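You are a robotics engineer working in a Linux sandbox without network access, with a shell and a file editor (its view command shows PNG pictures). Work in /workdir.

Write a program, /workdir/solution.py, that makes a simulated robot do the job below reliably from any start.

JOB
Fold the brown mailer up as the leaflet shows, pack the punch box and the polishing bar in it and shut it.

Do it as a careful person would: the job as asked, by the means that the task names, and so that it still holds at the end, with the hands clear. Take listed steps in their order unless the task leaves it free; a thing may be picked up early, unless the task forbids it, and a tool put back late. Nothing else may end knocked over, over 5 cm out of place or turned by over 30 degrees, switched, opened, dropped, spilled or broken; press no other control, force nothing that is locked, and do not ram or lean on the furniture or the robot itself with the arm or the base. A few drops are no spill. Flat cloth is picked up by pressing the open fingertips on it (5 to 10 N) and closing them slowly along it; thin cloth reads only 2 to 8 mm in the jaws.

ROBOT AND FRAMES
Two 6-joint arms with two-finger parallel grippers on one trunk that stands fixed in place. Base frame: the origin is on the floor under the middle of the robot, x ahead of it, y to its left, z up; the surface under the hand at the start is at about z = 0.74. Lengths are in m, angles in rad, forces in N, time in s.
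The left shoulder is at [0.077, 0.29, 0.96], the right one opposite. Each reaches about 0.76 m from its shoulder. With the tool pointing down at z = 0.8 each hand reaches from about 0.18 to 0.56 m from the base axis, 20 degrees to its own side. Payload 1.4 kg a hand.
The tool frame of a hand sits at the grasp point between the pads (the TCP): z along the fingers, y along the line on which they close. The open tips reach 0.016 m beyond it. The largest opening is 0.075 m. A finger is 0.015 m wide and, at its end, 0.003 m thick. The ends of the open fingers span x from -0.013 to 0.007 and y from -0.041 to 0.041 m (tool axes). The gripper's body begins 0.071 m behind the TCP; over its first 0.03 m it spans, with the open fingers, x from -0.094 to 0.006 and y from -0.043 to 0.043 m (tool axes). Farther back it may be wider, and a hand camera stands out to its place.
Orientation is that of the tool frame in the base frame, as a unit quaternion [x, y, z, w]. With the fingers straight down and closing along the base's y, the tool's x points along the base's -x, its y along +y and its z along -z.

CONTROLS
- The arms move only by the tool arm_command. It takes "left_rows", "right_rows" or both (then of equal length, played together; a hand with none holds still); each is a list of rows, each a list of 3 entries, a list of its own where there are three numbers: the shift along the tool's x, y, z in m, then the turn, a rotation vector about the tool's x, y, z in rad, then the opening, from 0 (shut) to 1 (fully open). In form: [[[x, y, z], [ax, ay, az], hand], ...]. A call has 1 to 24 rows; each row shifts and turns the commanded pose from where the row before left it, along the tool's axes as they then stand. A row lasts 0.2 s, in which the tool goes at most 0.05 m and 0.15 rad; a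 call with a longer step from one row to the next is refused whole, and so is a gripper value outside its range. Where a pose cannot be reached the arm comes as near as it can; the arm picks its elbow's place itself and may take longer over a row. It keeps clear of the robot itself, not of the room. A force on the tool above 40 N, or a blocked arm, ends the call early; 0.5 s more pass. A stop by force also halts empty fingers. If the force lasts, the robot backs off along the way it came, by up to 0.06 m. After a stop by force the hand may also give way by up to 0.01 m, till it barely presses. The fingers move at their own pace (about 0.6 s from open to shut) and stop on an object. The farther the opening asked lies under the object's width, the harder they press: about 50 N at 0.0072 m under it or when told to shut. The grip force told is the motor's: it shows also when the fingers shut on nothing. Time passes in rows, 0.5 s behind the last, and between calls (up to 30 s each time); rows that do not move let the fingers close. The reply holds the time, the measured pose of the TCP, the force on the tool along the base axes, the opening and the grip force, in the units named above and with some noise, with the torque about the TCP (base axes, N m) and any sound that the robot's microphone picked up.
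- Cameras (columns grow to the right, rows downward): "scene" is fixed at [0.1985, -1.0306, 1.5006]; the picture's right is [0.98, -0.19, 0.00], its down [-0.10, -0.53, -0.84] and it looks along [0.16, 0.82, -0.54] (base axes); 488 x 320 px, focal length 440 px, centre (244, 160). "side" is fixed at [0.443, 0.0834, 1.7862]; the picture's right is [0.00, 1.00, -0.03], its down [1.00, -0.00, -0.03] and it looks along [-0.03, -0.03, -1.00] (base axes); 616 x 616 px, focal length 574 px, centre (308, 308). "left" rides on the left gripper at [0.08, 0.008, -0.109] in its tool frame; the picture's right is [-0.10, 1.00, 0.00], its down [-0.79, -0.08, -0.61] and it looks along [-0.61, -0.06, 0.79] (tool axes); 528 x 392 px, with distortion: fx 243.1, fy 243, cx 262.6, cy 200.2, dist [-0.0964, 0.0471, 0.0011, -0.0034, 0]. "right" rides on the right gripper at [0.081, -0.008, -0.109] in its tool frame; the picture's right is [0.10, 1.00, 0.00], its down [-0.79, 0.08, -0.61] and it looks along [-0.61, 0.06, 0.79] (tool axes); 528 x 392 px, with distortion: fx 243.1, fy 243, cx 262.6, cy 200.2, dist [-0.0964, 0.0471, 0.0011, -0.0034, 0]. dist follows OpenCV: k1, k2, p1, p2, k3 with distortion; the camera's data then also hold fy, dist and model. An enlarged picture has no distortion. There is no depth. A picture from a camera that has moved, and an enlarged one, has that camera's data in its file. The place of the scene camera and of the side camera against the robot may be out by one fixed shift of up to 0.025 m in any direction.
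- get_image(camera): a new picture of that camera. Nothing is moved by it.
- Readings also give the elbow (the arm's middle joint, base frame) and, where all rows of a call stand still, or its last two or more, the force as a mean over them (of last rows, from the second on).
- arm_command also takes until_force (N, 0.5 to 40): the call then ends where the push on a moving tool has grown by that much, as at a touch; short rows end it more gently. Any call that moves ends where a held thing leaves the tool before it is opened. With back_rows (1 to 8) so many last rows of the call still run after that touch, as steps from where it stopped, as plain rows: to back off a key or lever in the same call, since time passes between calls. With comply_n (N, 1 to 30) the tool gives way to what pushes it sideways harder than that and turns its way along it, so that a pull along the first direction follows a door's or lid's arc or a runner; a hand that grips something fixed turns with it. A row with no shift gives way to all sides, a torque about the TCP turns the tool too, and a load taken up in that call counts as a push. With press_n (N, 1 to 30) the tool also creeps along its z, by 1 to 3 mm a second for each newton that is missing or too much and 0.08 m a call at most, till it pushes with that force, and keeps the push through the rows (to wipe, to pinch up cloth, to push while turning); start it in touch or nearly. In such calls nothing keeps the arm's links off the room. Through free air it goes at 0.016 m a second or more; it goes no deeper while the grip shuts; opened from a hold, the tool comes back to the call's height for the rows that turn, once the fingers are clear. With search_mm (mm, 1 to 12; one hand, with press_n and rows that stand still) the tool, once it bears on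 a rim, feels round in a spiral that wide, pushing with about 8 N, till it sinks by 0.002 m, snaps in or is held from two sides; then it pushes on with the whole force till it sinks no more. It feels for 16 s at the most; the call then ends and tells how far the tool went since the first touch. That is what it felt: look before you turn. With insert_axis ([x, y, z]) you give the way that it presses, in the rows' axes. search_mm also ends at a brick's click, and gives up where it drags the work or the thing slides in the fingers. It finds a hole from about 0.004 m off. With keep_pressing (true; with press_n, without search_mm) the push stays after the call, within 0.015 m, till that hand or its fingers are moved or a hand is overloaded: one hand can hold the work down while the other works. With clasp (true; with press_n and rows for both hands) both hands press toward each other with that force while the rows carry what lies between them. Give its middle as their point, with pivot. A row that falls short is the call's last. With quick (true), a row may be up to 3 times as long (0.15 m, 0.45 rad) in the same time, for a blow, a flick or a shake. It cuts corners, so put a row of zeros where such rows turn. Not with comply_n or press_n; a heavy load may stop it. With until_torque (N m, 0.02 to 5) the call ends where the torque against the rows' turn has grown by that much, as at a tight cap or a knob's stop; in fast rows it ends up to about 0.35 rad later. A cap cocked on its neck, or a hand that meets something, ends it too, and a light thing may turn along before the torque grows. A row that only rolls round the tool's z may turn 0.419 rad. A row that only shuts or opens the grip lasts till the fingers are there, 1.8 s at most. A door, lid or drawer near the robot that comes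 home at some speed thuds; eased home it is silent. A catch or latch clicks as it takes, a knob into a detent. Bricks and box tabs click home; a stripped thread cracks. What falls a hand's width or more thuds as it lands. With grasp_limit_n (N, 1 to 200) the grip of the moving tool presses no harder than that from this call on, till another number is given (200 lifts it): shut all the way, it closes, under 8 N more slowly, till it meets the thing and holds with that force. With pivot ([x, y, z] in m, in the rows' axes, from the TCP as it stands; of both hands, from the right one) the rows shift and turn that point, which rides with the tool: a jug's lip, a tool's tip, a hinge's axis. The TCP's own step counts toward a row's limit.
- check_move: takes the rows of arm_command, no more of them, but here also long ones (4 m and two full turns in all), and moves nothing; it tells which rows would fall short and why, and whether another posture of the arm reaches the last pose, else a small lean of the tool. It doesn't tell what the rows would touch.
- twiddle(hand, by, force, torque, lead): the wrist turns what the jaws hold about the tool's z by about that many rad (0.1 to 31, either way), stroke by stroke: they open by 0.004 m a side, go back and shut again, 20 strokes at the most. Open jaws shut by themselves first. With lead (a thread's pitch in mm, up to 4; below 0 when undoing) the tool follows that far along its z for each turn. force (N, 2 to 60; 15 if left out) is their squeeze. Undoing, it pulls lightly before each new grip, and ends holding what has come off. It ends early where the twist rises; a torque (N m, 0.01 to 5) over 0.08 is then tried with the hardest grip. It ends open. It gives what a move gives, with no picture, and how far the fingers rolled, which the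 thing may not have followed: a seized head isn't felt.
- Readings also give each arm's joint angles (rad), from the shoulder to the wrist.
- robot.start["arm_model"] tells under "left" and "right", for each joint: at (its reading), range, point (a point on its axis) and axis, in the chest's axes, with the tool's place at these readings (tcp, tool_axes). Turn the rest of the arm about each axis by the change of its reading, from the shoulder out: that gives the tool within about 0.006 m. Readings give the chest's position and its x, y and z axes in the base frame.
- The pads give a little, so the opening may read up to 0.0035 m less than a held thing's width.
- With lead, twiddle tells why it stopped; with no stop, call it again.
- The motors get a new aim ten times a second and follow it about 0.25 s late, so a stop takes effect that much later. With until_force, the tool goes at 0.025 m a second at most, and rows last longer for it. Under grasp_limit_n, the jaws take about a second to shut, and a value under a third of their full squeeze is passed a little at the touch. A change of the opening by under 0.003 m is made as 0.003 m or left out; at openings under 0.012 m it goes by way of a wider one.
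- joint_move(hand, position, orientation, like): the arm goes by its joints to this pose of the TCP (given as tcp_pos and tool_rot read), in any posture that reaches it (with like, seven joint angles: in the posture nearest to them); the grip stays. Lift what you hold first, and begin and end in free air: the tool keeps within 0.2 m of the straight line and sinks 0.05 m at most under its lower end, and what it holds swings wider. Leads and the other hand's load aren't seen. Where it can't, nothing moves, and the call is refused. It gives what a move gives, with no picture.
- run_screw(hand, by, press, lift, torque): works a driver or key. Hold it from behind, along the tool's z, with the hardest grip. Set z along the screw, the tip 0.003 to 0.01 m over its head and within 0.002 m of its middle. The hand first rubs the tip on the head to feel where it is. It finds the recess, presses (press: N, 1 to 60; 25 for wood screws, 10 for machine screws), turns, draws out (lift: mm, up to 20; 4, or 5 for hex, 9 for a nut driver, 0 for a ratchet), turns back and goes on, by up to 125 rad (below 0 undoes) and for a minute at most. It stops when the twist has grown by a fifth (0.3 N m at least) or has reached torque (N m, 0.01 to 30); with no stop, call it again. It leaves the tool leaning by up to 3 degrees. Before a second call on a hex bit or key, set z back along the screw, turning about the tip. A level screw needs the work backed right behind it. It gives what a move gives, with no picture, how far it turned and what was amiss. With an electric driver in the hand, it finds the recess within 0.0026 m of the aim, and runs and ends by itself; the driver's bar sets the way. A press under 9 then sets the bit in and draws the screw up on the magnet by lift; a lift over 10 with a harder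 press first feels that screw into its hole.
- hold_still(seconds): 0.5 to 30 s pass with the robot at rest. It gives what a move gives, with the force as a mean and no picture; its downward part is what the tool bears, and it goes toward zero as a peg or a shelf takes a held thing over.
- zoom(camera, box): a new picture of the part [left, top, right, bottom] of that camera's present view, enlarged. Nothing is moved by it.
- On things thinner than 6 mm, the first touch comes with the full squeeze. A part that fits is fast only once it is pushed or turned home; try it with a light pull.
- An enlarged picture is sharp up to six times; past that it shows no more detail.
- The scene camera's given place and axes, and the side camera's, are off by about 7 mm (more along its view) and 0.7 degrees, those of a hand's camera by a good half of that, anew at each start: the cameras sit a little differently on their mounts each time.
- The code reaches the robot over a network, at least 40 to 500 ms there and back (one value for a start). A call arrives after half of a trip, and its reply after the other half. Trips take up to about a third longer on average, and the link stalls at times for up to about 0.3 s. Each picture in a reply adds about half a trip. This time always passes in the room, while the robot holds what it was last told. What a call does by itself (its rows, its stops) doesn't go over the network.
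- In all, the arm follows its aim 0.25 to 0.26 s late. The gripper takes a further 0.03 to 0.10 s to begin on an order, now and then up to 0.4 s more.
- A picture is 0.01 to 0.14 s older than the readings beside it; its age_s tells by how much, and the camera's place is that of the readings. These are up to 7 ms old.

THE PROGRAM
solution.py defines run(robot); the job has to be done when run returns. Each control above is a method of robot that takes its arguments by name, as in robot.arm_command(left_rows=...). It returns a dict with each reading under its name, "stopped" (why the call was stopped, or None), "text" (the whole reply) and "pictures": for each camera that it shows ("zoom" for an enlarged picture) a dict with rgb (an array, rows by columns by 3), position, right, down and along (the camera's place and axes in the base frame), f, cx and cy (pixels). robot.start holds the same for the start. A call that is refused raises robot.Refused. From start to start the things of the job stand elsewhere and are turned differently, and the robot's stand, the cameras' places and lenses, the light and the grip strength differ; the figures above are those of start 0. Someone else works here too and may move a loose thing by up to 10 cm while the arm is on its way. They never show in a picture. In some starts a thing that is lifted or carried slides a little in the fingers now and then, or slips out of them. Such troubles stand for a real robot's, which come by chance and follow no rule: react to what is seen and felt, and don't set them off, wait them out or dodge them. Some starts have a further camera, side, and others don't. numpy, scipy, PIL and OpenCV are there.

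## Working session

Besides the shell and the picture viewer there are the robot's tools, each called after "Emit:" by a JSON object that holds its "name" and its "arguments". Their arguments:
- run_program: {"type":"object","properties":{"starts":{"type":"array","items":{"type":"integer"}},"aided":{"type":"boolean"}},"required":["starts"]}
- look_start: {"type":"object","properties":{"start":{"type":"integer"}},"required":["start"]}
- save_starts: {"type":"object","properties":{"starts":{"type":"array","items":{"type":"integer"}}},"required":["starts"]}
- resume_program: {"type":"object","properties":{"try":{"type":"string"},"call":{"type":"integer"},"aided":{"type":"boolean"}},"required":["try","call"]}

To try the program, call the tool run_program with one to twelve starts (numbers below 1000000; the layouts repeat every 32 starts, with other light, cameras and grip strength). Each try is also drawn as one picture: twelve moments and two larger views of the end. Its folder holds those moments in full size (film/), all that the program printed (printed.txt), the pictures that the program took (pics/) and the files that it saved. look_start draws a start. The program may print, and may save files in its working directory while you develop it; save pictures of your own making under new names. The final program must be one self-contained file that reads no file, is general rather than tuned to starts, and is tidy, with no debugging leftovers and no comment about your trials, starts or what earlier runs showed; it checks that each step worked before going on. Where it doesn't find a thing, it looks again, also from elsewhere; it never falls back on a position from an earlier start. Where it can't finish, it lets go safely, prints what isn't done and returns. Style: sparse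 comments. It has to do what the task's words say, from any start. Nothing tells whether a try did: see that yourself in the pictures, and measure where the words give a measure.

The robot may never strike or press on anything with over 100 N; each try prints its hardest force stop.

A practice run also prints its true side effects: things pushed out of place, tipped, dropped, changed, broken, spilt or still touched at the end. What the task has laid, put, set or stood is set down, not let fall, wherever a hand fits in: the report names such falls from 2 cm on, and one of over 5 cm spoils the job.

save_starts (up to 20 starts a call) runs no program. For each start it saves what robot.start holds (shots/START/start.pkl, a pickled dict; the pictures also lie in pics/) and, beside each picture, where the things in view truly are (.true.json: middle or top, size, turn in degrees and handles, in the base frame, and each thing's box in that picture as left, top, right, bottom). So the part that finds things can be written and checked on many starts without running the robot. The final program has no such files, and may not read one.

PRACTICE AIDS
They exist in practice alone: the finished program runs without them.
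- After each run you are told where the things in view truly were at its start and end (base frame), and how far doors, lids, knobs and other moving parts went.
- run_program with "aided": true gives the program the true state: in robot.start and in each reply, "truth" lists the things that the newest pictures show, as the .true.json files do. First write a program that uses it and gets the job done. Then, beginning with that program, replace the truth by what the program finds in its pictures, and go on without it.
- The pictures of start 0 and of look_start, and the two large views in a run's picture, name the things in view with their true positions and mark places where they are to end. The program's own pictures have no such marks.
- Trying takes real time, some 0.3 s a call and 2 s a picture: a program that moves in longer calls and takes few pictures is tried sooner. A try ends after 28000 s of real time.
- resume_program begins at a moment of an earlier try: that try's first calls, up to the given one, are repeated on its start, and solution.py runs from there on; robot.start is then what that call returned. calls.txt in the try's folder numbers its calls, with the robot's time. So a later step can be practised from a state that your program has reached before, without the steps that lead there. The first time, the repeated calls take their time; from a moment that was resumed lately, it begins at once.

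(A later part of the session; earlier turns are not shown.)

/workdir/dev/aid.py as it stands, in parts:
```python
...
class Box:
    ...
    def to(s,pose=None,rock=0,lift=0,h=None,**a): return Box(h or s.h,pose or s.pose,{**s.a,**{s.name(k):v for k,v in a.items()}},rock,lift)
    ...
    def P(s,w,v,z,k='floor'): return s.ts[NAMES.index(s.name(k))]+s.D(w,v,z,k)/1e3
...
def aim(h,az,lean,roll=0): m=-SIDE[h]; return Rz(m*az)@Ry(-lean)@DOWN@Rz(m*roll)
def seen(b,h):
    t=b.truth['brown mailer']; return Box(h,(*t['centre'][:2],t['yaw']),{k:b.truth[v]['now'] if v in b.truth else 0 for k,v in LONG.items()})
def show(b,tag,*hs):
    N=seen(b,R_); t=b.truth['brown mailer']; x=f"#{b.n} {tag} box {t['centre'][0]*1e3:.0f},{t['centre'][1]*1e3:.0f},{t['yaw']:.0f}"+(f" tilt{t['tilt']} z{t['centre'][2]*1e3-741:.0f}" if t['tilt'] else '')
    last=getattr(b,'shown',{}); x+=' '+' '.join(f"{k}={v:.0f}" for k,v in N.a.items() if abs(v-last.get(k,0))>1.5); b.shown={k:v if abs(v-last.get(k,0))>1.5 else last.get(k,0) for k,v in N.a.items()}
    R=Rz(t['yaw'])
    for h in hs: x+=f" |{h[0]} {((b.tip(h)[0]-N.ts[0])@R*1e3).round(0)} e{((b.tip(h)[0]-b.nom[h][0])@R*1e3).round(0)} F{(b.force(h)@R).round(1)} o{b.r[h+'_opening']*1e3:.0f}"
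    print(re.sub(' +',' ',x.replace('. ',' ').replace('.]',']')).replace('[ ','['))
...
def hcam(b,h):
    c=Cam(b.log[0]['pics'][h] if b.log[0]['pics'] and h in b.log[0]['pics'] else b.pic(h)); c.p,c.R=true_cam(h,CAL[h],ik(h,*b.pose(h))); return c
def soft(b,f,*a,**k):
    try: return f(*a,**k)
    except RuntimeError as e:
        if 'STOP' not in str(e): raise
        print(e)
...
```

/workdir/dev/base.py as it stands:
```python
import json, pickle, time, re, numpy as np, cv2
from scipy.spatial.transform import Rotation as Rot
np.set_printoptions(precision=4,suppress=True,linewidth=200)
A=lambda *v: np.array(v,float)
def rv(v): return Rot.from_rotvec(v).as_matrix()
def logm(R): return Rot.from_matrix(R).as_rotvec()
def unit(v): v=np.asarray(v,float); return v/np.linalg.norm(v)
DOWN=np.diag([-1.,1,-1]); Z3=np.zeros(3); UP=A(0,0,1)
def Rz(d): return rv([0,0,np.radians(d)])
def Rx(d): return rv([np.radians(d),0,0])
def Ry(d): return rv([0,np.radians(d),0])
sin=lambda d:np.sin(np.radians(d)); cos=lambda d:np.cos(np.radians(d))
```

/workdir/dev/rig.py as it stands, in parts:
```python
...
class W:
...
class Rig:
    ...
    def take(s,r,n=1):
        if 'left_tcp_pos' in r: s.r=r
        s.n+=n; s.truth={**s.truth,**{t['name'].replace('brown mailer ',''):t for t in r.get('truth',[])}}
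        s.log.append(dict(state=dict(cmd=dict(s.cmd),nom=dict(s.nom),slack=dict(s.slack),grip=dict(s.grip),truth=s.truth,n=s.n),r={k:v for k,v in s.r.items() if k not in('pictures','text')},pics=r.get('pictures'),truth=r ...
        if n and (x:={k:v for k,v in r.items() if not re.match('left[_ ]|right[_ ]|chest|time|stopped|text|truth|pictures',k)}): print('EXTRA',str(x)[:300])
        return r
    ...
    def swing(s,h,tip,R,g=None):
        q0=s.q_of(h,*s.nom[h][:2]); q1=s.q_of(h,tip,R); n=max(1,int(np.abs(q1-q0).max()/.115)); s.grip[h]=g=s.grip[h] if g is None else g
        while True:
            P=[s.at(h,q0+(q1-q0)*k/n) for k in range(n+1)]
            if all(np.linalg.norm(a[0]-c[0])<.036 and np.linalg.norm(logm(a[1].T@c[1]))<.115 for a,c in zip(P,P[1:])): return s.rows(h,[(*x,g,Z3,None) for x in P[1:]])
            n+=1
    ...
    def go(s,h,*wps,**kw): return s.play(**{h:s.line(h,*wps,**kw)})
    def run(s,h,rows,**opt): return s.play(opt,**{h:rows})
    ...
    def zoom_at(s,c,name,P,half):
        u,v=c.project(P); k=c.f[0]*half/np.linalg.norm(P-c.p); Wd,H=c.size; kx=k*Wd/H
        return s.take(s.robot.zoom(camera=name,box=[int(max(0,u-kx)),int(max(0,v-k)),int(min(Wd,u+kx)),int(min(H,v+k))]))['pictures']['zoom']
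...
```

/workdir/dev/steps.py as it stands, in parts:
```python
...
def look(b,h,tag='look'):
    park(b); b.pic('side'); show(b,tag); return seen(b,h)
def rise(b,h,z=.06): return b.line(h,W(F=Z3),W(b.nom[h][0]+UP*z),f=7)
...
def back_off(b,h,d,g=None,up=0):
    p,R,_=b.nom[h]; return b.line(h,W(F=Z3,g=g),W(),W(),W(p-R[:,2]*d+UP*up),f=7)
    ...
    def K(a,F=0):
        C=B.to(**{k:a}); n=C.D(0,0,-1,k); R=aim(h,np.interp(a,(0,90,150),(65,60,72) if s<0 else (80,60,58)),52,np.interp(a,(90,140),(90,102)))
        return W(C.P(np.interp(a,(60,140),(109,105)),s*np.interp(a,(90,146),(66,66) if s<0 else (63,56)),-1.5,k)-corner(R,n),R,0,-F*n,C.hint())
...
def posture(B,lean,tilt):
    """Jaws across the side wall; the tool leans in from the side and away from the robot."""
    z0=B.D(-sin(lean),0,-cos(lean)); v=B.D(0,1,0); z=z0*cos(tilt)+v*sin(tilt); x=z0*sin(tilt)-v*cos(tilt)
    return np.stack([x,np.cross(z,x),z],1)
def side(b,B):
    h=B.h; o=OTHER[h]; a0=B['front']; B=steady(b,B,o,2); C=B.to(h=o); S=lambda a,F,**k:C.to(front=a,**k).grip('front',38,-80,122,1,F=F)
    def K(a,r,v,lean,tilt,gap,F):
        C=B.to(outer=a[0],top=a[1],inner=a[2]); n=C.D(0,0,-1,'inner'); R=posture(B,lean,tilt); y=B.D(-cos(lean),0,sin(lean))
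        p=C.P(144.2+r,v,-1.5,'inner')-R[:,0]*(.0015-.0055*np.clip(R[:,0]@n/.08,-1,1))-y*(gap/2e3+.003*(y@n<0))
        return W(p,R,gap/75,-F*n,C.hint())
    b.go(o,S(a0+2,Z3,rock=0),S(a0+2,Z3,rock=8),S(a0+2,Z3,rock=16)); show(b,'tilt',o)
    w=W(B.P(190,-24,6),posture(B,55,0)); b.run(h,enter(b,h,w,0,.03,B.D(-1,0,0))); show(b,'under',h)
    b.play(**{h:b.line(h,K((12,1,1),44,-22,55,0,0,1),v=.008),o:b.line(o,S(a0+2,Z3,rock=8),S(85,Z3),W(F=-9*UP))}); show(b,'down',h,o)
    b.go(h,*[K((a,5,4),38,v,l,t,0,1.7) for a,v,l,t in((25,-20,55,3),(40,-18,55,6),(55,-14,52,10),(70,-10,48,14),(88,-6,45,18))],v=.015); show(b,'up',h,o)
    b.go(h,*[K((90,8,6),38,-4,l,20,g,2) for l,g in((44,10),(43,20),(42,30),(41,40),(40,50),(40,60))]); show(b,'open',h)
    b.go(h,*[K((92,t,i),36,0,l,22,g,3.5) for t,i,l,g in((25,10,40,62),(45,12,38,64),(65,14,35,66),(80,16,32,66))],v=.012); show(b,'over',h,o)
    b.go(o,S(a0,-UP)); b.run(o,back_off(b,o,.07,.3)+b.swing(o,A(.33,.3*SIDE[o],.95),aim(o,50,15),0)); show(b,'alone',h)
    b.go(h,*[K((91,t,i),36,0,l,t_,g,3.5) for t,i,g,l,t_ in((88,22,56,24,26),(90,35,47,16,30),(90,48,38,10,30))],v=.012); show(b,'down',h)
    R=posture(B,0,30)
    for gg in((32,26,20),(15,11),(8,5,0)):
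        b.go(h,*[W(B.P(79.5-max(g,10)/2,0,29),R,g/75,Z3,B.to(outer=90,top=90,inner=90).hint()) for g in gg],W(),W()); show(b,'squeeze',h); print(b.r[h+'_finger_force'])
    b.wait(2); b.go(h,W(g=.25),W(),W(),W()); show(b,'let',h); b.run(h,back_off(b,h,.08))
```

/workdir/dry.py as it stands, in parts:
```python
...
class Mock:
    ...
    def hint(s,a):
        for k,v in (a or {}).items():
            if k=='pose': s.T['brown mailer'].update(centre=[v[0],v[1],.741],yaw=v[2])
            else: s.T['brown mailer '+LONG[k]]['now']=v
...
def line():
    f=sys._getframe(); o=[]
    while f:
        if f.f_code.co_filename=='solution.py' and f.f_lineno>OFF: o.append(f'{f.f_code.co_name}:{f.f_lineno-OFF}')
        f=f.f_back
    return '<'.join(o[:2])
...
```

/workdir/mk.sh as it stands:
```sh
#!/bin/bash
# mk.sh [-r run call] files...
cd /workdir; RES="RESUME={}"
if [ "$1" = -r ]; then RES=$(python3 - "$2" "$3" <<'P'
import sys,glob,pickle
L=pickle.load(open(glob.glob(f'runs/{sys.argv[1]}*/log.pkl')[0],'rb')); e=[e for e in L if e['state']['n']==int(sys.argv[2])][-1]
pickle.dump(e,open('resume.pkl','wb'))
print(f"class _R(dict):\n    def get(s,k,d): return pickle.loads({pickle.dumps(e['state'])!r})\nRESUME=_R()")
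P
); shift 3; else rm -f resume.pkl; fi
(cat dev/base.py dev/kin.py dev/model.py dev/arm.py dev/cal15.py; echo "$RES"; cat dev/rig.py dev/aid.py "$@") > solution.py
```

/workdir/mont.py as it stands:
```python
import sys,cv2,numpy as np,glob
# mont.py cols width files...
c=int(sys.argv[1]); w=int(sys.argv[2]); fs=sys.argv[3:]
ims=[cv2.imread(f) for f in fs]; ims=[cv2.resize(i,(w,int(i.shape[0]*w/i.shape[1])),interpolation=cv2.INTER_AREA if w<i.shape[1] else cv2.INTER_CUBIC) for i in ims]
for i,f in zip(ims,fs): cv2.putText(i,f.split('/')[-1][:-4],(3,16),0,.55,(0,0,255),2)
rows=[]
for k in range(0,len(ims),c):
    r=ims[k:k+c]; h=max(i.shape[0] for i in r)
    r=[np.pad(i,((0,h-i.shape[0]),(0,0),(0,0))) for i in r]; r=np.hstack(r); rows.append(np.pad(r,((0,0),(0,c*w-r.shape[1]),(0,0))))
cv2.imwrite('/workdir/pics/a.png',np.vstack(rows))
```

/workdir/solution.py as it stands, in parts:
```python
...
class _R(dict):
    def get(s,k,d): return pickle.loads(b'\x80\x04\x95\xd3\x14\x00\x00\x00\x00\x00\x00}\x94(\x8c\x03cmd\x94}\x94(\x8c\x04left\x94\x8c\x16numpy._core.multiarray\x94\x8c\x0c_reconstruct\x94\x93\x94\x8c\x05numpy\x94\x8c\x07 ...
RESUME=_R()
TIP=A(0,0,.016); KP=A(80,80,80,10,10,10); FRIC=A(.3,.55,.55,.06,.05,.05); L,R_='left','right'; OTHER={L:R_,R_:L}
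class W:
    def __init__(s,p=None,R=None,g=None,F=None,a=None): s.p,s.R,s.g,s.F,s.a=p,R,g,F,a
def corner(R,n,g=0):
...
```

Emit:
{"name": "resume_program", "arguments": {"try": "036_start15", "call": 107, "aided": true}}

```text
start 15: the program ran to its end; ended at 290 s after 14 calls; force stops 0; side effects: mailer right side is still touched; mailer right inner is still touched; picture: runs/038_start15/film.png
truly, at the start (base frame, m): brown mailer middle [0.432, 0.01, 0.741], turned -82.0 degrees; punch box middle [0.43, 0.319, 0.748], turned -140.0 degrees; brown mailer inside top [0.436, 0.011, 0.743], turned -82.0 degrees; polishing bar middle [0.533, -0.288, 0.748], turned -51.0 degrees; brown mailer left front ear middle [0.343, 0.093, 0.741], turned to -0.0 degrees (shut 90.0, open 0.0); brown mailer left outer wall middle [0.416, 0.117, 0.741], turned to -0.0 degrees (shut 90.0, open 0.0); brown mailer left wall top middle [0.411, 0.149, 0.741], turned to -0.0 degrees (shut 90.0, open 0.0); brown mailer left inner wall middle [0.407, 0.181, 0.741], turned to -0.0 degrees (shut 90.0, open 0.0); brown mailer front wall middle [0.356, -0.001, 0.741], turned to 0.0 degrees (shut 90.0, open 0.0); brown mailer left back ear middle [0.493, 0.116, 0.741], turned to 0.0 degrees (shut 90.0, open 0.0); brown mailer right front ear middle [0.372, -0.096, 0.741], turned to -0.0 degrees (shut 90.0, open 0.0); brown mailer back wall middle [0.509, 0.021, 0.741], turned to -0.0 degrees (shut 90.0, open 0.0); brown mailer right outer wall middle [0.448, -0.097, 0.741], turned to -0.0 degrees (shut 90.0, open 0.0); brown mailer left lid wing middle [0.57, 0.12, 0.741], turned to 0.0 degrees (shut 90.0, open 0.0); brown mailer right wall top middle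 [0.453, -0.129, 0.741], turned to -0.0 degrees (shut 90.0, open 0.0); brown mailer right back ear middle [0.521, -0.073, 0.741], turned to 0.0 degrees (shut 90.0, open 0.0)
truly, at the end (base frame, m): brown mailer middle [0.383, -0.001, 0.829], turned -85.0 degrees; punch box middle [0.43, 0.319, 0.748], turned -140.0 degrees; brown mailer inside top [0.388, -0.001, 0.829], turned -85.0 degrees; polishing bar middle [0.533, -0.288, 0.748], turned -51.0 degrees; brown mailer right front ear middle [0.376, -0.077, 0.871], turned to 89.4 degrees (shut 90.0, open 0.0); brown mailer right inner wall middle [0.404, -0.072, 0.858], turned to 110.6 degrees (shut 90.0, open 0.0); brown mailer right wall top middle [0.417, -0.073, 0.883], turned to 69.4 degrees (shut 90.0, open 0.0); brown mailer right outer wall middle [0.403, -0.078, 0.856], turned to 89.9 degrees (shut 90.0, open 0.0); brown mailer right back ear middle [0.44, -0.072, 0.841], turned to 89.4 degrees (shut 90.0, open 0.0); brown mailer front wall middle [0.35, -0.004, 0.879], turned to 80.7 degrees (shut 90.0, open 0.0); brown mailer back wall middle [0.448, 0.004, 0.826], turned to 66.9 degrees (shut 90.0, open 0.0); brown mailer right lid wing middle [0.503, -0.08, 0.883], turned to 0.2 degrees (shut 90.0, open 0.0); brown mailer lid middle [0.496, 0.008, 0.883], turned to 16.7 degrees (shut 90.0, open 0.0); brown mailer left front ear middle [0.363, 0.071, 0.871], turned to 94.5 degrees (shut 90.0, open 0.0); brown mailer left back ear middle [0.428, 0.077, 0.841], turned to 90.9 degrees (shut 90.0, open 0.0); brown mailer tuck flap middle [0.535, 0.012, 0.943], turned to 0.7 degrees (shut 90.0, open 0.0)
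truly, parts that move: brown mailer left front ear turns from 90 (shut) to 0 (open) degrees: -0 at the start, -0 to 95 on the way, 94.5 at the end; brown mailer left outer wall turns from 90 (shut) to 0 (open) degrees: -0 at the start, -0 to 0.6 on the way, 0.6 at the end; brown mailer left wall top turns from 90 (shut) to 0 (open) degrees: -0 at the start, -0 to -0 on the way, -0 at the end; brown mailer left inner wall turns from 90 (shut) to 0 (open) degrees: -0 at the start, -0 to -0 on the way, -0 at the end; brown mailer front wall turns from 90 (shut) to 0 (open) degrees: 0 at the start, 0 to 85 on the way, 80.7 at the end; brown mailer left back ear turns from 90 (shut) to 0 (open) degrees: 0 at the start, 0 to 91.3 on the way, 90.9 at the end; brown mailer right front ear turns from 90 (shut) to 0 (open) degrees: -0 at the start, -0 to 94 on the way, 89.4 at the end; brown mailer back wall turns from 90 (shut) to 0 (open) degrees: -0 at the start, -0 to 68.3 on the way, 66.9 at the end
EXTRA {'taken': ''}
#109 f6 box 437,8,-87 tilt1 z2 front=83 back=68 lid=17 fearL=95 bearL=91 fearR=89 bearR=89 outerR=89 topR=90 innerR=74 |r [70 -2 30] e[-1 0 1] F[0.2 0.3 0.1] o20
    88.9 90.2 73.5 5.3
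EXTRA {'8.98 times; it has an f, cx and cy of its own': ''}
#111 f9 box 437,9,-87 tilt1 z2 topR=85 innerR=81 |r [71 -2 31] e[-2 0 2] F[0.3 0.3 -0.2] o18
    88.9 84.8 81.4 7.7
EXTRA {'8.98 times; it has an f, cx and cy of its own': ''}
#113 f13 box 438,9,-87 tilt1 z2 |r [70 -3 31] e[-2 -0 2] F[0.3 0.4 -0.4] o18
    88.9 83.9 82.7 8.6
EXTRA {'8.98 times; it has an f, cx and cy of its own': ''}
time: 280.5
left_tcp_pos: [0.332, 0.3032, 0.9669]
left_tool_rot: [0.452, 0.884, -0.056, 0.107]
left_contact_force: [-0.1, -1.0, -1.2]
left_mean force: [-0.02, -0.44, -0.98]
left_torque: [-0.01, -0.03, -0.02]
left_opening: 0.0
left_finger_force: 35.9
left_joint angles: [-0.005, -0.031, 0.0, 1.888, 1.143, 1.372, -0.937]
left_elbow: [0.0721, 0.3, 1.2239]
right_tcp_pos: [0.4298, -0.0569, 0.7886]
right_tool_rot: [0.0, 0.964, 0.022, 0.266]
right_contact_force: [1.1, 1.8, -0.3]
right_mean force: [1.38, 1.16, -0.05]
right_torque: [0.1, 0.05, 0.03]
right_opening: 0.0175
right_finger_force: 8.6
right_joint angles: [0.63, 0.6, 0.0, 1.888, 0.18, 1.841, 0.564]
right_elbow: [0.197, -0.1999, 1.178]
right joints allow a turn about the tool's z of: [1.396, -2.618]
chest position: [0.0001, 0.0001, 0.9598]
chest axes: [[1.0, 0.0, 0.0], [0.0, 1.0, 0.0], [0.0, 0.0, 1.0]]
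#115 open box 438,9,-87 |r [71 -3 31] e[-1 -0 2] F[0.2 0.4 -0.4] o18
    89.2 83.6 82.7 5.1
#117 p5 box 385,-2,-84 tilt28 z26 front=81 topR=74 innerR=97 |r [70 11 63] e[-2 -0 -2] F[0.7 -0.1 -4.5] o12
    89.4 74.5 97.2 48.4
#118 p10 box 383,-2,-85 tilt28 z23 fearR=93 bearR=91 outerR=91 topR=70 innerR=104 |r [72 10 57] e[-0 -4 -8] F[1.1 -1 -6.6] o11
    90.8 69.9 103.7 42.8
#119 p16 box 383,-1,-86 tilt27 z22 fearR=90 bearR=90 innerR=110 |r [74 8 55] e[1 -8 -10] F[0.6 -0.8 -13.4] o8
    90.0 69.7 110.4 52.7
#120 free box 383,-1,-85 tilt27 z88 |r [74 12 125] e[1 -2 -0] F[-0.1 0.2 0.8] o8
    89.9 69.4 110.6 52.7
EXTRA {'8.75 times; it has an f, cx and cy of its own': ''}
```

```bash
cd /workdir && sed -i "s/chest|time|stopped|text|truth|pictures/chest|time|stopped|text|truth|pictures|taken|.*times; it/" dev/rig.py && cat > dev/m.py <<'E'
def main(b):
    B=seen(b,R_); h=R_; c=hcam(b,L); Z=lambda:b.zoom_at(c,L,B.P(70,0,15),.035)
    def S(t): 
        N=seen(b,h); show(b,t,h); print('   ',N['outer'],N['top'],N['inner'],b.r[h+'_finger_force'])
    R=posture(B,0,25)
    soft(b,b.go,h,W(g=28/75),W(),W(B.P(67,0,14),R),W(),v=.008); S('low')
    soft(b,b.run,h,b.line(h,W(g=0),W(),W(B.P(70,0,14)),W(B.P(74,0,14)),*[W()]*8),grasp_limit_n=18); S('f18'); Z()
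    for f in(8,16):
        soft(b,b.run,h,b.line(h,W(F=-f*UP),W(),W())); S('p%d'%f)
    soft(b,b.run,h,b.line(h,*[W()]*8),grasp_limit_n=8); S('f8'); Z()
    soft(b,b.run,h,b.line(h,W(F=Z3),f=8)+b.line(h,W(g=.4),*[W()]*4)); S('open'); Z()
E
./mk.sh -r 036 107 dev/steps.py dev/m.py && python3 dry.py 2>&1 | tail -1
```

```text
dry ok 6 calls 285 s
```

Emit:
{"name": "resume_program", "arguments": {"try": "036_start15", "call": 107, "aided": true}}

```text
start 15: the program ran to its end; ended at 287 s after 10 calls; force stops 0; side effects: none; picture: runs/039_start15/film.png
truly, at the start (base frame, m): brown mailer middle [0.432, 0.01, 0.741], turned -82.0 degrees; punch box middle [0.43, 0.319, 0.748], turned -140.0 degrees; brown mailer inside top [0.436, 0.011, 0.743], turned -82.0 degrees; polishing bar middle [0.533, -0.288, 0.748], turned -51.0 degrees; brown mailer left front ear middle [0.343, 0.093, 0.741], turned to -0.0 degrees (shut 90.0, open 0.0); brown mailer left outer wall middle [0.416, 0.117, 0.741], turned to -0.0 degrees (shut 90.0, open 0.0); brown mailer left wall top middle [0.411, 0.149, 0.741], turned to -0.0 degrees (shut 90.0, open 0.0); brown mailer left inner wall middle [0.407, 0.181, 0.741], turned to -0.0 degrees (shut 90.0, open 0.0); brown mailer front wall middle [0.356, -0.001, 0.741], turned to 0.0 degrees (shut 90.0, open 0.0); brown mailer left back ear middle [0.493, 0.116, 0.741], turned to 0.0 degrees (shut 90.0, open 0.0); brown mailer right front ear middle [0.372, -0.096, 0.741], turned to -0.0 degrees (shut 90.0, open 0.0); brown mailer back wall middle [0.509, 0.021, 0.741], turned to -0.0 degrees (shut 90.0, open 0.0); brown mailer right outer wall middle [0.448, -0.097, 0.741], turned to -0.0 degrees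 (shut 90.0, open 0.0); brown mailer left lid wing middle [0.57, 0.12, 0.741], turned to 0.0 degrees (shut 90.0, open 0.0); brown mailer right wall top middle [0.453, -0.129, 0.741], turned to -0.0 degrees (shut 90.0, open 0.0); brown mailer right back ear middle [0.521, -0.073, 0.741], turned to 0.0 degrees (shut 90.0, open 0.0)
truly, at the end (base frame, m): brown mailer middle [0.443, 0.013, 0.741], turned -86.0 degrees; punch box middle [0.43, 0.319, 0.748], turned -140.0 degrees; brown mailer inside top [0.447, 0.013, 0.743], turned -86.0 degrees; polishing bar middle [0.533, -0.288, 0.748], turned -51.0 degrees; brown mailer right outer wall middle [0.448, -0.065, 0.771], turned to 89.7 degrees (shut 90.0, open 0.0); brown mailer right inner wall middle [0.448, -0.058, 0.774], turned to 106.2 degrees (shut 90.0, open 0.0); brown mailer right front ear middle [0.416, -0.064, 0.773], turned to 89.3 degrees (shut 90.0, open 0.0); brown mailer right wall top middle [0.448, -0.062, 0.802], turned to 72.8 degrees (shut 90.0, open 0.0); brown mailer right back ear middle [0.487, -0.059, 0.775], turned to 89.3 degrees (shut 90.0, open 0.0); brown mailer front wall middle [0.39, 0.009, 0.77], turned to 80.2 degrees (shut 90.0, open 0.0); brown mailer back wall middle [0.501, 0.017, 0.769], turned to 68.1 degrees (shut 90.0, open 0.0); brown mailer right lid wing middle [0.522, -0.07, 0.842], turned to 0.2 degrees (shut 90.0, open 0.0); brown mailer lid middle [0.516, 0.018, 0.842], turned to 16.9 degrees (shut 90.0, open 0.0); brown mailer left front ear middle [0.406, 0.084, 0.773], turned to 94.6 degrees (shut 90.0, open 0.0); brown mailer left back ear middle [0.476, 0.09, 0.775], turned to 91.0 degrees (shut 90.0, open 0.0); brown mailer tuck flap middle [0.522, 0.018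, 0.913], turned to 0.7 degrees (shut 90.0, open 0.0)
truly, parts that move: brown mailer left front ear turns from 90 (shut) to 0 (open) degrees: -0 at the start, -0 to 94.8 on the way, 94.6 at the end; brown mailer left outer wall turns from 90 (shut) to 0 (open) degrees: -0 at the start, -0 to 1 on the way, 1 at the end; brown mailer left wall top turns from 90 (shut) to 0 (open) degrees: -0 at the start, -0 to -0 on the way, -0 at the end; brown mailer left inner wall turns from 90 (shut) to 0 (open) degrees: -0 at the start, -0 to -0 on the way, -0 at the end; brown mailer front wall turns from 90 (shut) to 0 (open) degrees: 0 at the start, 0 to 82.8 on the way, 80.2 at the end; brown mailer left back ear turns from 90 (shut) to 0 (open) degrees: 0 at the start, 0 to 91.1 on the way, 91 at the end; brown mailer right front ear turns from 90 (shut) to 0 (open) degrees: -0 at the start, -0 to 89.4 on the way, 89.3 at the end; brown mailer back wall turns from 90 (shut) to 0 (open) degrees: -0 at the start, -0 to 68.1 on the way, 68.1 at the end
#109 low box 443,9,-86 front=82 back=68 lid=17 fearL=95 bearL=91 fearR=89 bearR=89 outerR=89 topR=89 innerR=67 |r [66 -2 23] e[-1 5 9] F[-0.6 0.9 -4.4] o28
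    88.7 89.3 66.6 0.2
#110 f18 box 443,14,-86 tilt1 z1 front=80 topR=71 innerR=109 |r [75 -3 22] e[-4 5 8] F[-0 0.5 -2.5] o9
    89.8 71.3 108.8 26.6
#112 p8 box 443,14,-86 tilt1 z1 |r [76 -4 20] e[-4 4 6] F[0.1 0.5 -9.7] o9
    89.8 71.5 108.7 26.9
#113 p16 box 443,14,-86 tilt1 z2 |r [76 -6 18] e[-4 1 4] F[0 0.7 -17.4] o9
    89.8 71.7 108.5 27.1
#114 f8 box 443,14,-86 tilt1 z2 |r [76 -6 18] e[-4 1 4] F[0 0.7 -17.4] o9
    89.8 71.7 108.4 26.4
#116 open box 443,13,-86 innerR=106 |r [77 -4 20] e[-2 4 6] F[-0.1 0.5 -2.1] o30
    89.7 72.8 106.2 0.1
```

```bash
cd /workdir && python3 mont.py 2 600 runs/039_start15/pics/*zoom*.png; ls runs/039_start15/pics
```

```text
151_left.json
151_left.png
154_zoom.json
154_zoom.png
158_zoom.json
158_zoom.png
161_zoom.json
161_zoom.png
```

View /workdir/pics/a.png

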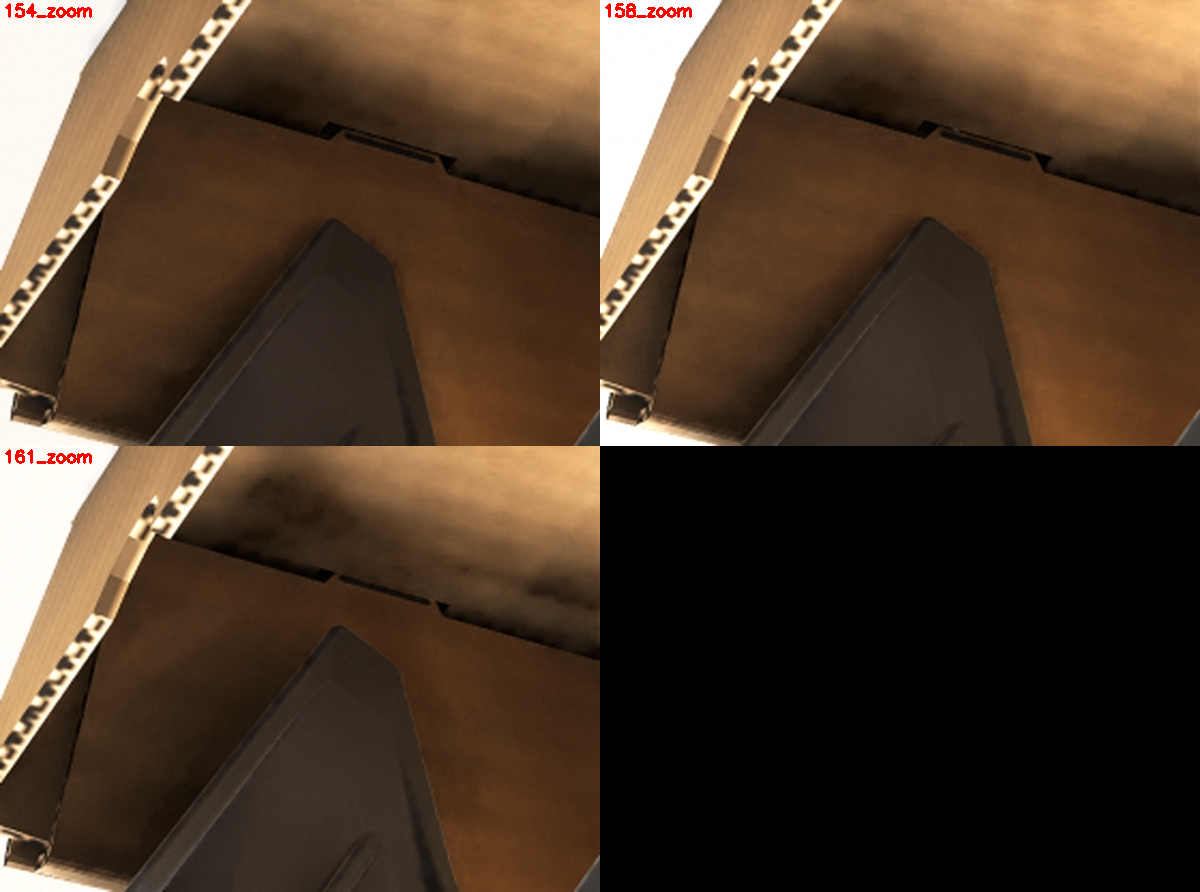

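```bash
cd /workdir && cat > dev/m.py <<'E'
def main(b):
    B=seen(b,R_); h=R_; c=hcam(b,L); Z=lambda:b.zoom_at(c,L,B.P(70,0,15),.035)
    def S(t): 
        N=seen(b,h); show(b,t,h); print('   ',N['outer'],N['top'],N['inner'],b.r[h+'_finger_force'])
    b.run(h,back_off(b,h,.08),grasp_limit_n=200); B=seen(b,h)
    R=aim(h,90,2,0); p=B.P(72,0,63)-R[:,0]*.0015
    b.run(h,b.swing(h,p+UP*.05,R,0)+b.line(h,p+UP*.012)+b.line(h,p,W(F=-4*UP),v=.006)); S('p4')
    for f in(10,16,22,28): b.go(h,W(F=-f*UP),W()); S('p%d'%f)
    b.run(h,rise(b,h)); S('free'); Z()
E
./mk.sh -r 039 117 dev/steps.py dev/m.py && python3 dry.py 2>&1 | tail -1
```

```text
dry ok 7 calls 300 s
```

Emit:
{"name": "resume_program", "arguments": {"try": "039_start15", "call": 117, "aided": true}}

```text
start 15: the program ran to its end; ended at 300 s after 9 calls; force stops 0; side effects: none; picture: runs/040_start15/film.png
truly, at the start (base frame, m): brown mailer middle [0.432, 0.01, 0.741], turned -82.0 degrees; punch box middle [0.43, 0.319, 0.748], turned -140.0 degrees; brown mailer inside top [0.436, 0.011, 0.743], turned -82.0 degrees; polishing bar middle [0.533, -0.288, 0.748], turned -51.0 degrees; brown mailer left front ear middle [0.343, 0.093, 0.741], turned to -0.0 degrees (shut 90.0, open 0.0); brown mailer left outer wall middle [0.416, 0.117, 0.741], turned to -0.0 degrees (shut 90.0, open 0.0); brown mailer left wall top middle [0.411, 0.149, 0.741], turned to -0.0 degrees (shut 90.0, open 0.0); brown mailer left inner wall middle [0.407, 0.181, 0.741], turned to -0.0 degrees (shut 90.0, open 0.0); brown mailer front wall middle [0.356, -0.001, 0.741], turned to 0.0 degrees (shut 90.0, open 0.0); brown mailer left back ear middle [0.493, 0.116, 0.741], turned to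 0.0 degrees (shut 90.0, open 0.0); brown mailer right front ear middle [0.372, -0.096, 0.741], turned to -0.0 degrees (shut 90.0, open 0.0); brown mailer back wall middle [0.509, 0.021, 0.741], turned to -0.0 degrees (shut 90.0, open 0.0); brown mailer right outer wall middle [0.448, -0.097, 0.741], turned to -0.0 degrees (shut 90.0, open 0.0); brown mailer left lid wing middle [0.57, 0.12, 0.741], turned to 0.0 degrees (shut 90.0, open 0.0); brown mailer right wall top middle [0.453, -0.129, 0.741], turned to -0.0 degrees (shut 90.0, open 0.0); brown mailer right back ear middle [0.521, -0.073, 0.741], turned to 0.0 degrees (shut 90.0, open 0.0)
truly, at the end (base frame, m): brown mailer middle [0.443, 0.013, 0.741], turned -86.0 degrees; punch box middle [0.43, 0.319, 0.748], turned -140.0 degrees; brown mailer inside top [0.447, 0.013, 0.743], turned -86.0 degrees; polishing bar middle [0.533, -0.288, 0.748], turned -51.0 degrees; brown mailer right wall top middle [0.448, -0.062, 0.801], turned to 88.0 degrees (shut 90.0, open 0.0); brown mailer right lid wing middle [0.522, -0.07, 0.842], turned to 0.2 degrees (shut 90.0, open 0.0); brown mailer right inner wall middle [0.448, -0.059, 0.772], turned to 91.3 degrees (shut 90.0, open 0.0); brown mailer lid middle [0.516, 0.018, 0.842], turned to 16.9 degrees (shut 90.0, open 0.0); brown mailer right outer wall middle [0.448, -0.066, 0.771], turned to 89.5 degrees (shut 90.0, open 0.0); brown mailer tuck flap middle [0.522, 0.018, 0.913], turned to 0.7 degrees (shut 90.0, open 0.0); brown mailer right back ear middle [0.487, -0.06, 0.775], turned to 89.2 degrees (shut 90.0, open 0.0); brown mailer right front ear middle [0.42, -0.064, 0.77], turned to 89.4 degrees (shut 90.0, open 0.0); brown mailer front wall middle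 [0.394, 0.009, 0.771], turned to 87.7 degrees (shut 90.0, open 0.0); brown mailer back wall middle [0.501, 0.017, 0.769], turned to 68.1 degrees (shut 90.0, open 0.0); brown mailer left lid wing middle [0.51, 0.106, 0.842], turned to 0.2 degrees (shut 90.0, open 0.0); brown mailer left front ear middle [0.41, 0.084, 0.77], turned to 94.6 degrees (shut 90.0, open 0.0)
truly, parts that move: brown mailer left front ear turns from 90 (shut) to 0 (open) degrees: -0 at the start, -0 to 94.8 on the way, 94.6 at the end; brown mailer left outer wall turns from 90 (shut) to 0 (open) degrees: -0 at the start, -0 to -0 on the way, -0 at the end; brown mailer left wall top turns from 90 (shut) to 0 (open) degrees: -0 at the start, -0 to -0 on the way, -0 at the end; brown mailer left inner wall turns from 90 (shut) to 0 (open) degrees: -0 at the start, -0 to -0 on the way, -0 at the end; brown mailer front wall turns from 90 (shut) to 0 (open) degrees: 0 at the start, 0 to 87.7 on the way, 87.7 at the end; brown mailer left back ear turns from 90 (shut) to 0 (open) degrees: 0 at the start, 0 to 91.1 on the way, 91 at the end; brown mailer right front ear turns from 90 (shut) to 0 (open) degrees: -0 at the start, -0 to 89.4 on the way, 89.4 at the end; brown mailer back wall turns from 90 (shut) to 0 (open) degrees: -0 at the start, -0 to 68.1 on the way, 68.1 at the end
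#120 p4 box 443,13,-86 front=80 back=68 lid=17 fearL=95 bearL=91 fearR=89 bearR=89 outerR=90 topR=78 innerR=102 |r [69 -1 62] e[-1 -1 -1] F[0.3 0.1 -5 ] o0
    89.5 77.7 101.5 40.6
EXTRA {'heard': 'click'}
#121 p10 box 443,13,-86 topR=80 innerR=99 |r [69 -2 60] e[-2 -2 -3] F[0.2 0.2 -10.7] o0
    89.4 80.5 98.7 41.0
#122 p16 box 443,13,-86 topR=83 innerR=96 |r [69 -2 59] e[-2 -2 -4] F[0.3 -0 -16.3] o0
    89.4 83.0 96.3 40.7
#123 p22 box 443,13,-86 topR=86 innerR=94 |r [68 -3 58] e[-2 -3 -5] F[0.3 -0 -21.9] o0
    89.4 85.6 93.6 41.0
#124 p28 box 443,13,-86 topR=88 innerR=91 |r [69 -5 55] e[-1 -5 -8] F[0.3 -0.3 -27.1] o0
    89.4 87.9 91.4 40.4
#125 free box 443,13,-86 front=88 |r [70 -1 126] e[-1 -1 3] F[0.1 -0.1 -0.2] o0
    89.5 88.0 91.3 40.9
```

```bash
cd /workdir
python3 - <<'E'
import pickle
L=pickle.load(open('runs/040_start15/log.pkl','rb'))
for e in L:
    T={t['name'][13:]:t.get('now') for t in e['truth'] or []}
    print(e['state']['n'],e['r']['time'],[T.get(k) for k in('front wall','back wall','right wall top','right front ear')],len(T))
E
python3 mont.py 2 640 runs/040_start15/pics/*left.png runs/040_start15/pics/*zoom*.png runs/040_start15/film/1[01]*
```

```text
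117 286.6 [80.2, 68.1, 72.8, 89.3] 14
118 286.6 [80.2, 68.1, 72.8, 89.3] 14
119 288.5 [80.2, 68.1, 72.8, 89.3] 14
120 293.3 [80.3, 68.1, 77.7, 89.3] 14
121 294.5 [80.4, 68.1, 80.5, 89.3] 14
122 295.6 [80.7, 68.1, 83.0, 89.3] 14
123 296.8 [81.2, 68.1, 85.6, 89.3] 14
124 298.0 [81.7, 68.1, 87.9, 89.3] 14
125 299.8 [87.7, 68.1, 88.0, 89.4] 14
126 299.8 [87.7, 68.1, 88.0, 89.4] 14
```

View /workdir/pics/a.png

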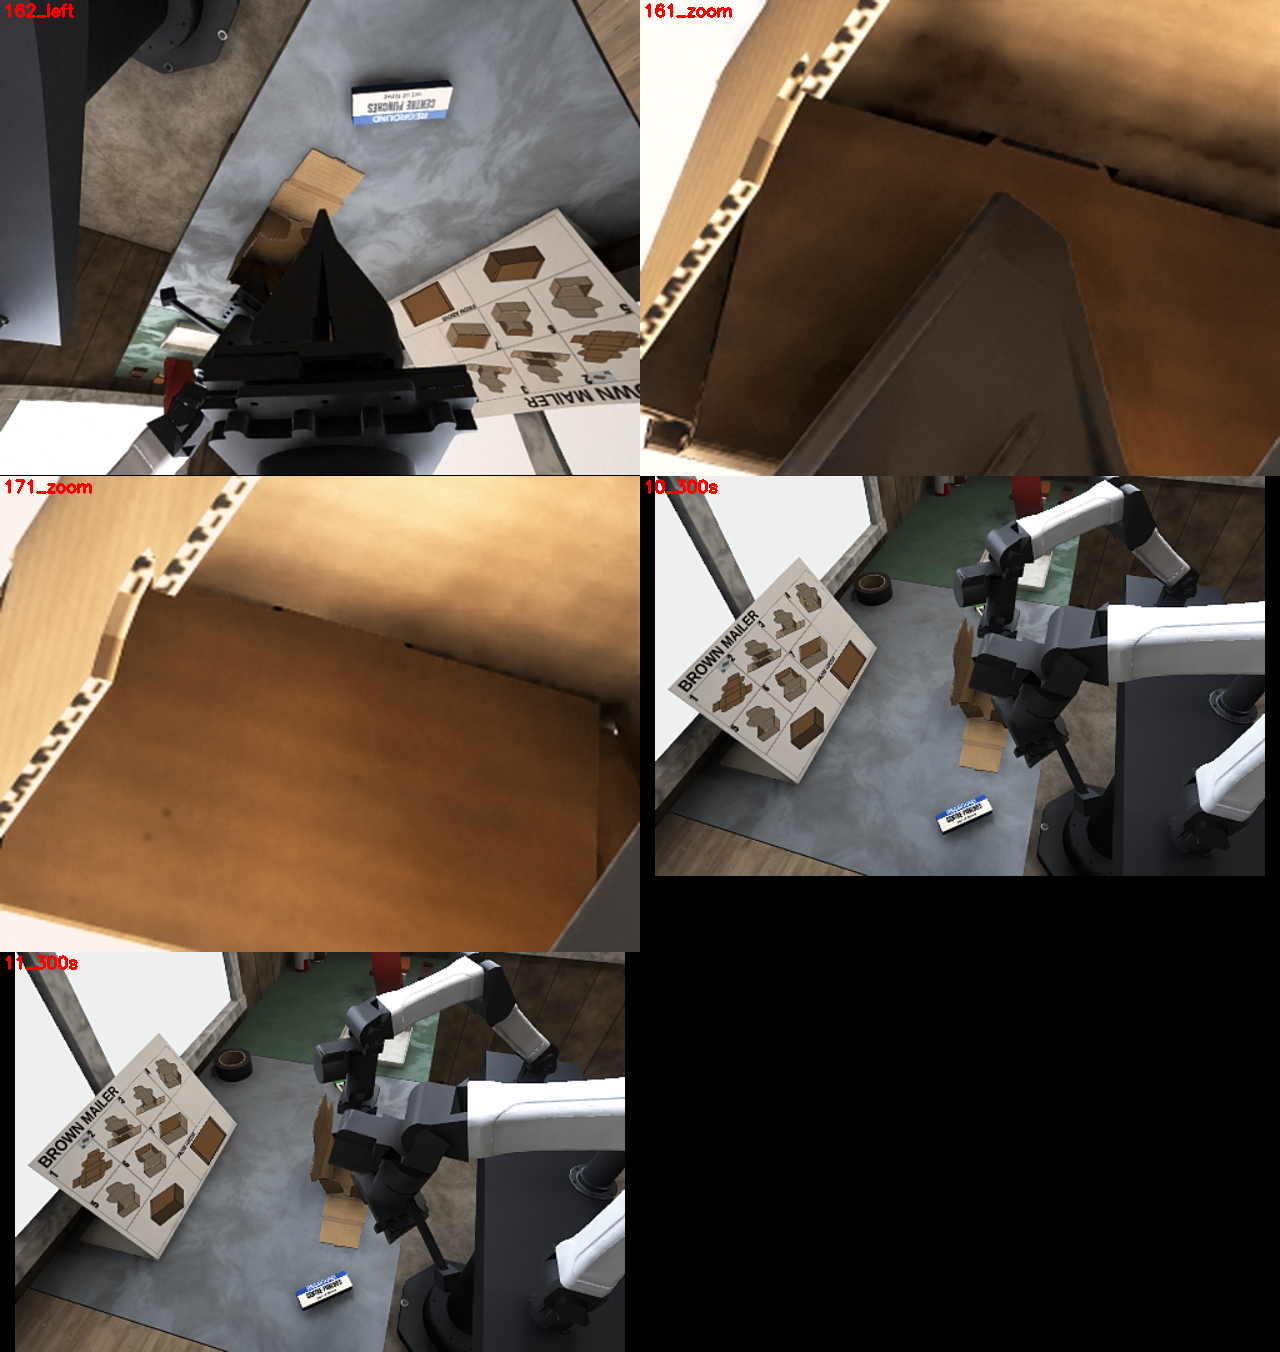

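```bash
cd /workdir
python3 - <<'E'
s=open('dev/steps.py').read()
i=s.index("    R=posture(B,0,30)\n")
s=s[:i]+'''def seat(b,B,limit=14):
    h=B.h; R=posture(B,0,25); K=lambda g,z,F=0,o=None:W(B.P(79.5-g/2,2,z),R,o,-F*UP,B.to(outer=90,top=90,inner=90).hint())
    def S(t): N=seen(b,h); show(b,t,h); print('   ',N['outer'],N['top'],N['inner'],b.r[h+'_finger_force'])
    b.go(h,K(34,29,2,34/75),K(28,31,1,28/75),W()); S('near')
    soft(b,b.run,h,b.line(h,K(22,32,1,0),K(16,33,1),*[W()]*6),grasp_limit_n=limit); S('squeezed')
    for z in(27,21,15): soft(b,b.run,h,b.line(h,K(11,z,limit*.8),W(),v=.003)); S('slid')
    b.run(h,b.line(h,W(F=Z3),f=8)+b.line(h,W(g=.4),W(),W(),W()),grasp_limit_n=200); S('open'); b.run(h,back_off(b,h,.07))
def lock(b,B):
    h=B.h; R=aim(h,90,2,0); p=B.P(72,0,63)-R[:,0]*.0015
    b.run(h,b.swing(h,p+UP*.05,R,0)+b.line(h,p+UP*.012)+b.line(h,p,v=.006)+b.line(h,W(F=-26*UP),W(),f=5)); show(b,'press',h); b.run(h,rise(b,h)); show(b,'locked')
'''
open('dev/steps.py','w').write(s)
E
cat > dev/m.py <<'E'
def main(b):
    B=look(b,L); side(b,B); seat(b,B); lock(b,seen(b,L)); look(b,L)
E
./mk.sh -r 040 126 dev/steps.py dev/m.py && python3 dry.py 2>&1 | sed 's/r BODY-front ., r fin-front 0//'
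```

```text
call 2 steady:75<side:86: 
call 3 side:91<main:110: 
call 5 side:93<main:110: r fin-front 0, l fin-innerL 0, r BODY-front 3
call 6 side:94<main:110: , l fin-innerL 0
call 7 side:95<main:110: 
call 8 side:96<main:110: l fin-innerL 0, 
call 9 side:97<main:110: 
call 12 seat:102<main:110: l BODY-outerL 2, l BODY-topL 2, l fin-outerL 0
call 13 seat:103<main:110: l BODY-topL 4, l fin-fearL 0, l fin-outerL 0, l fin-topL 0, l fin-innerL 0
call 14 seat:104<main:110: l BODY-topL 0, l BODY-innerL 1, l fin-fearL 0, l fin-outerL 0, l fin-topL 0, l fin-innerL 0, l BODY-outerL 3
call 15 seat:104<main:110: l BODY-outerL 2, l BODY-topL 0, l BODY-innerL 1, l fin-fearL 0, l fin-outerL 0, l fin-topL 0, l fin-innerL 0, l BODY-fearL 3
call 16 seat:104<main:110: l BODY-fearL 0, l BODY-outerL 2, l BODY-topL 0, l BODY-innerL 1, l fin-fearL 0, l fin-outerL 0, l fin-topL 0, l fin-innerL 0
call 17 seat:105<main:110: l BODY-fearL 0, l BODY-outerL 2, l BODY-topL 0, l BODY-innerL 1, l fin-fearL 0, l fin-outerL 0, l fin-topL 0, l fin-innerL 0
dry ok 22 calls 352 s
```

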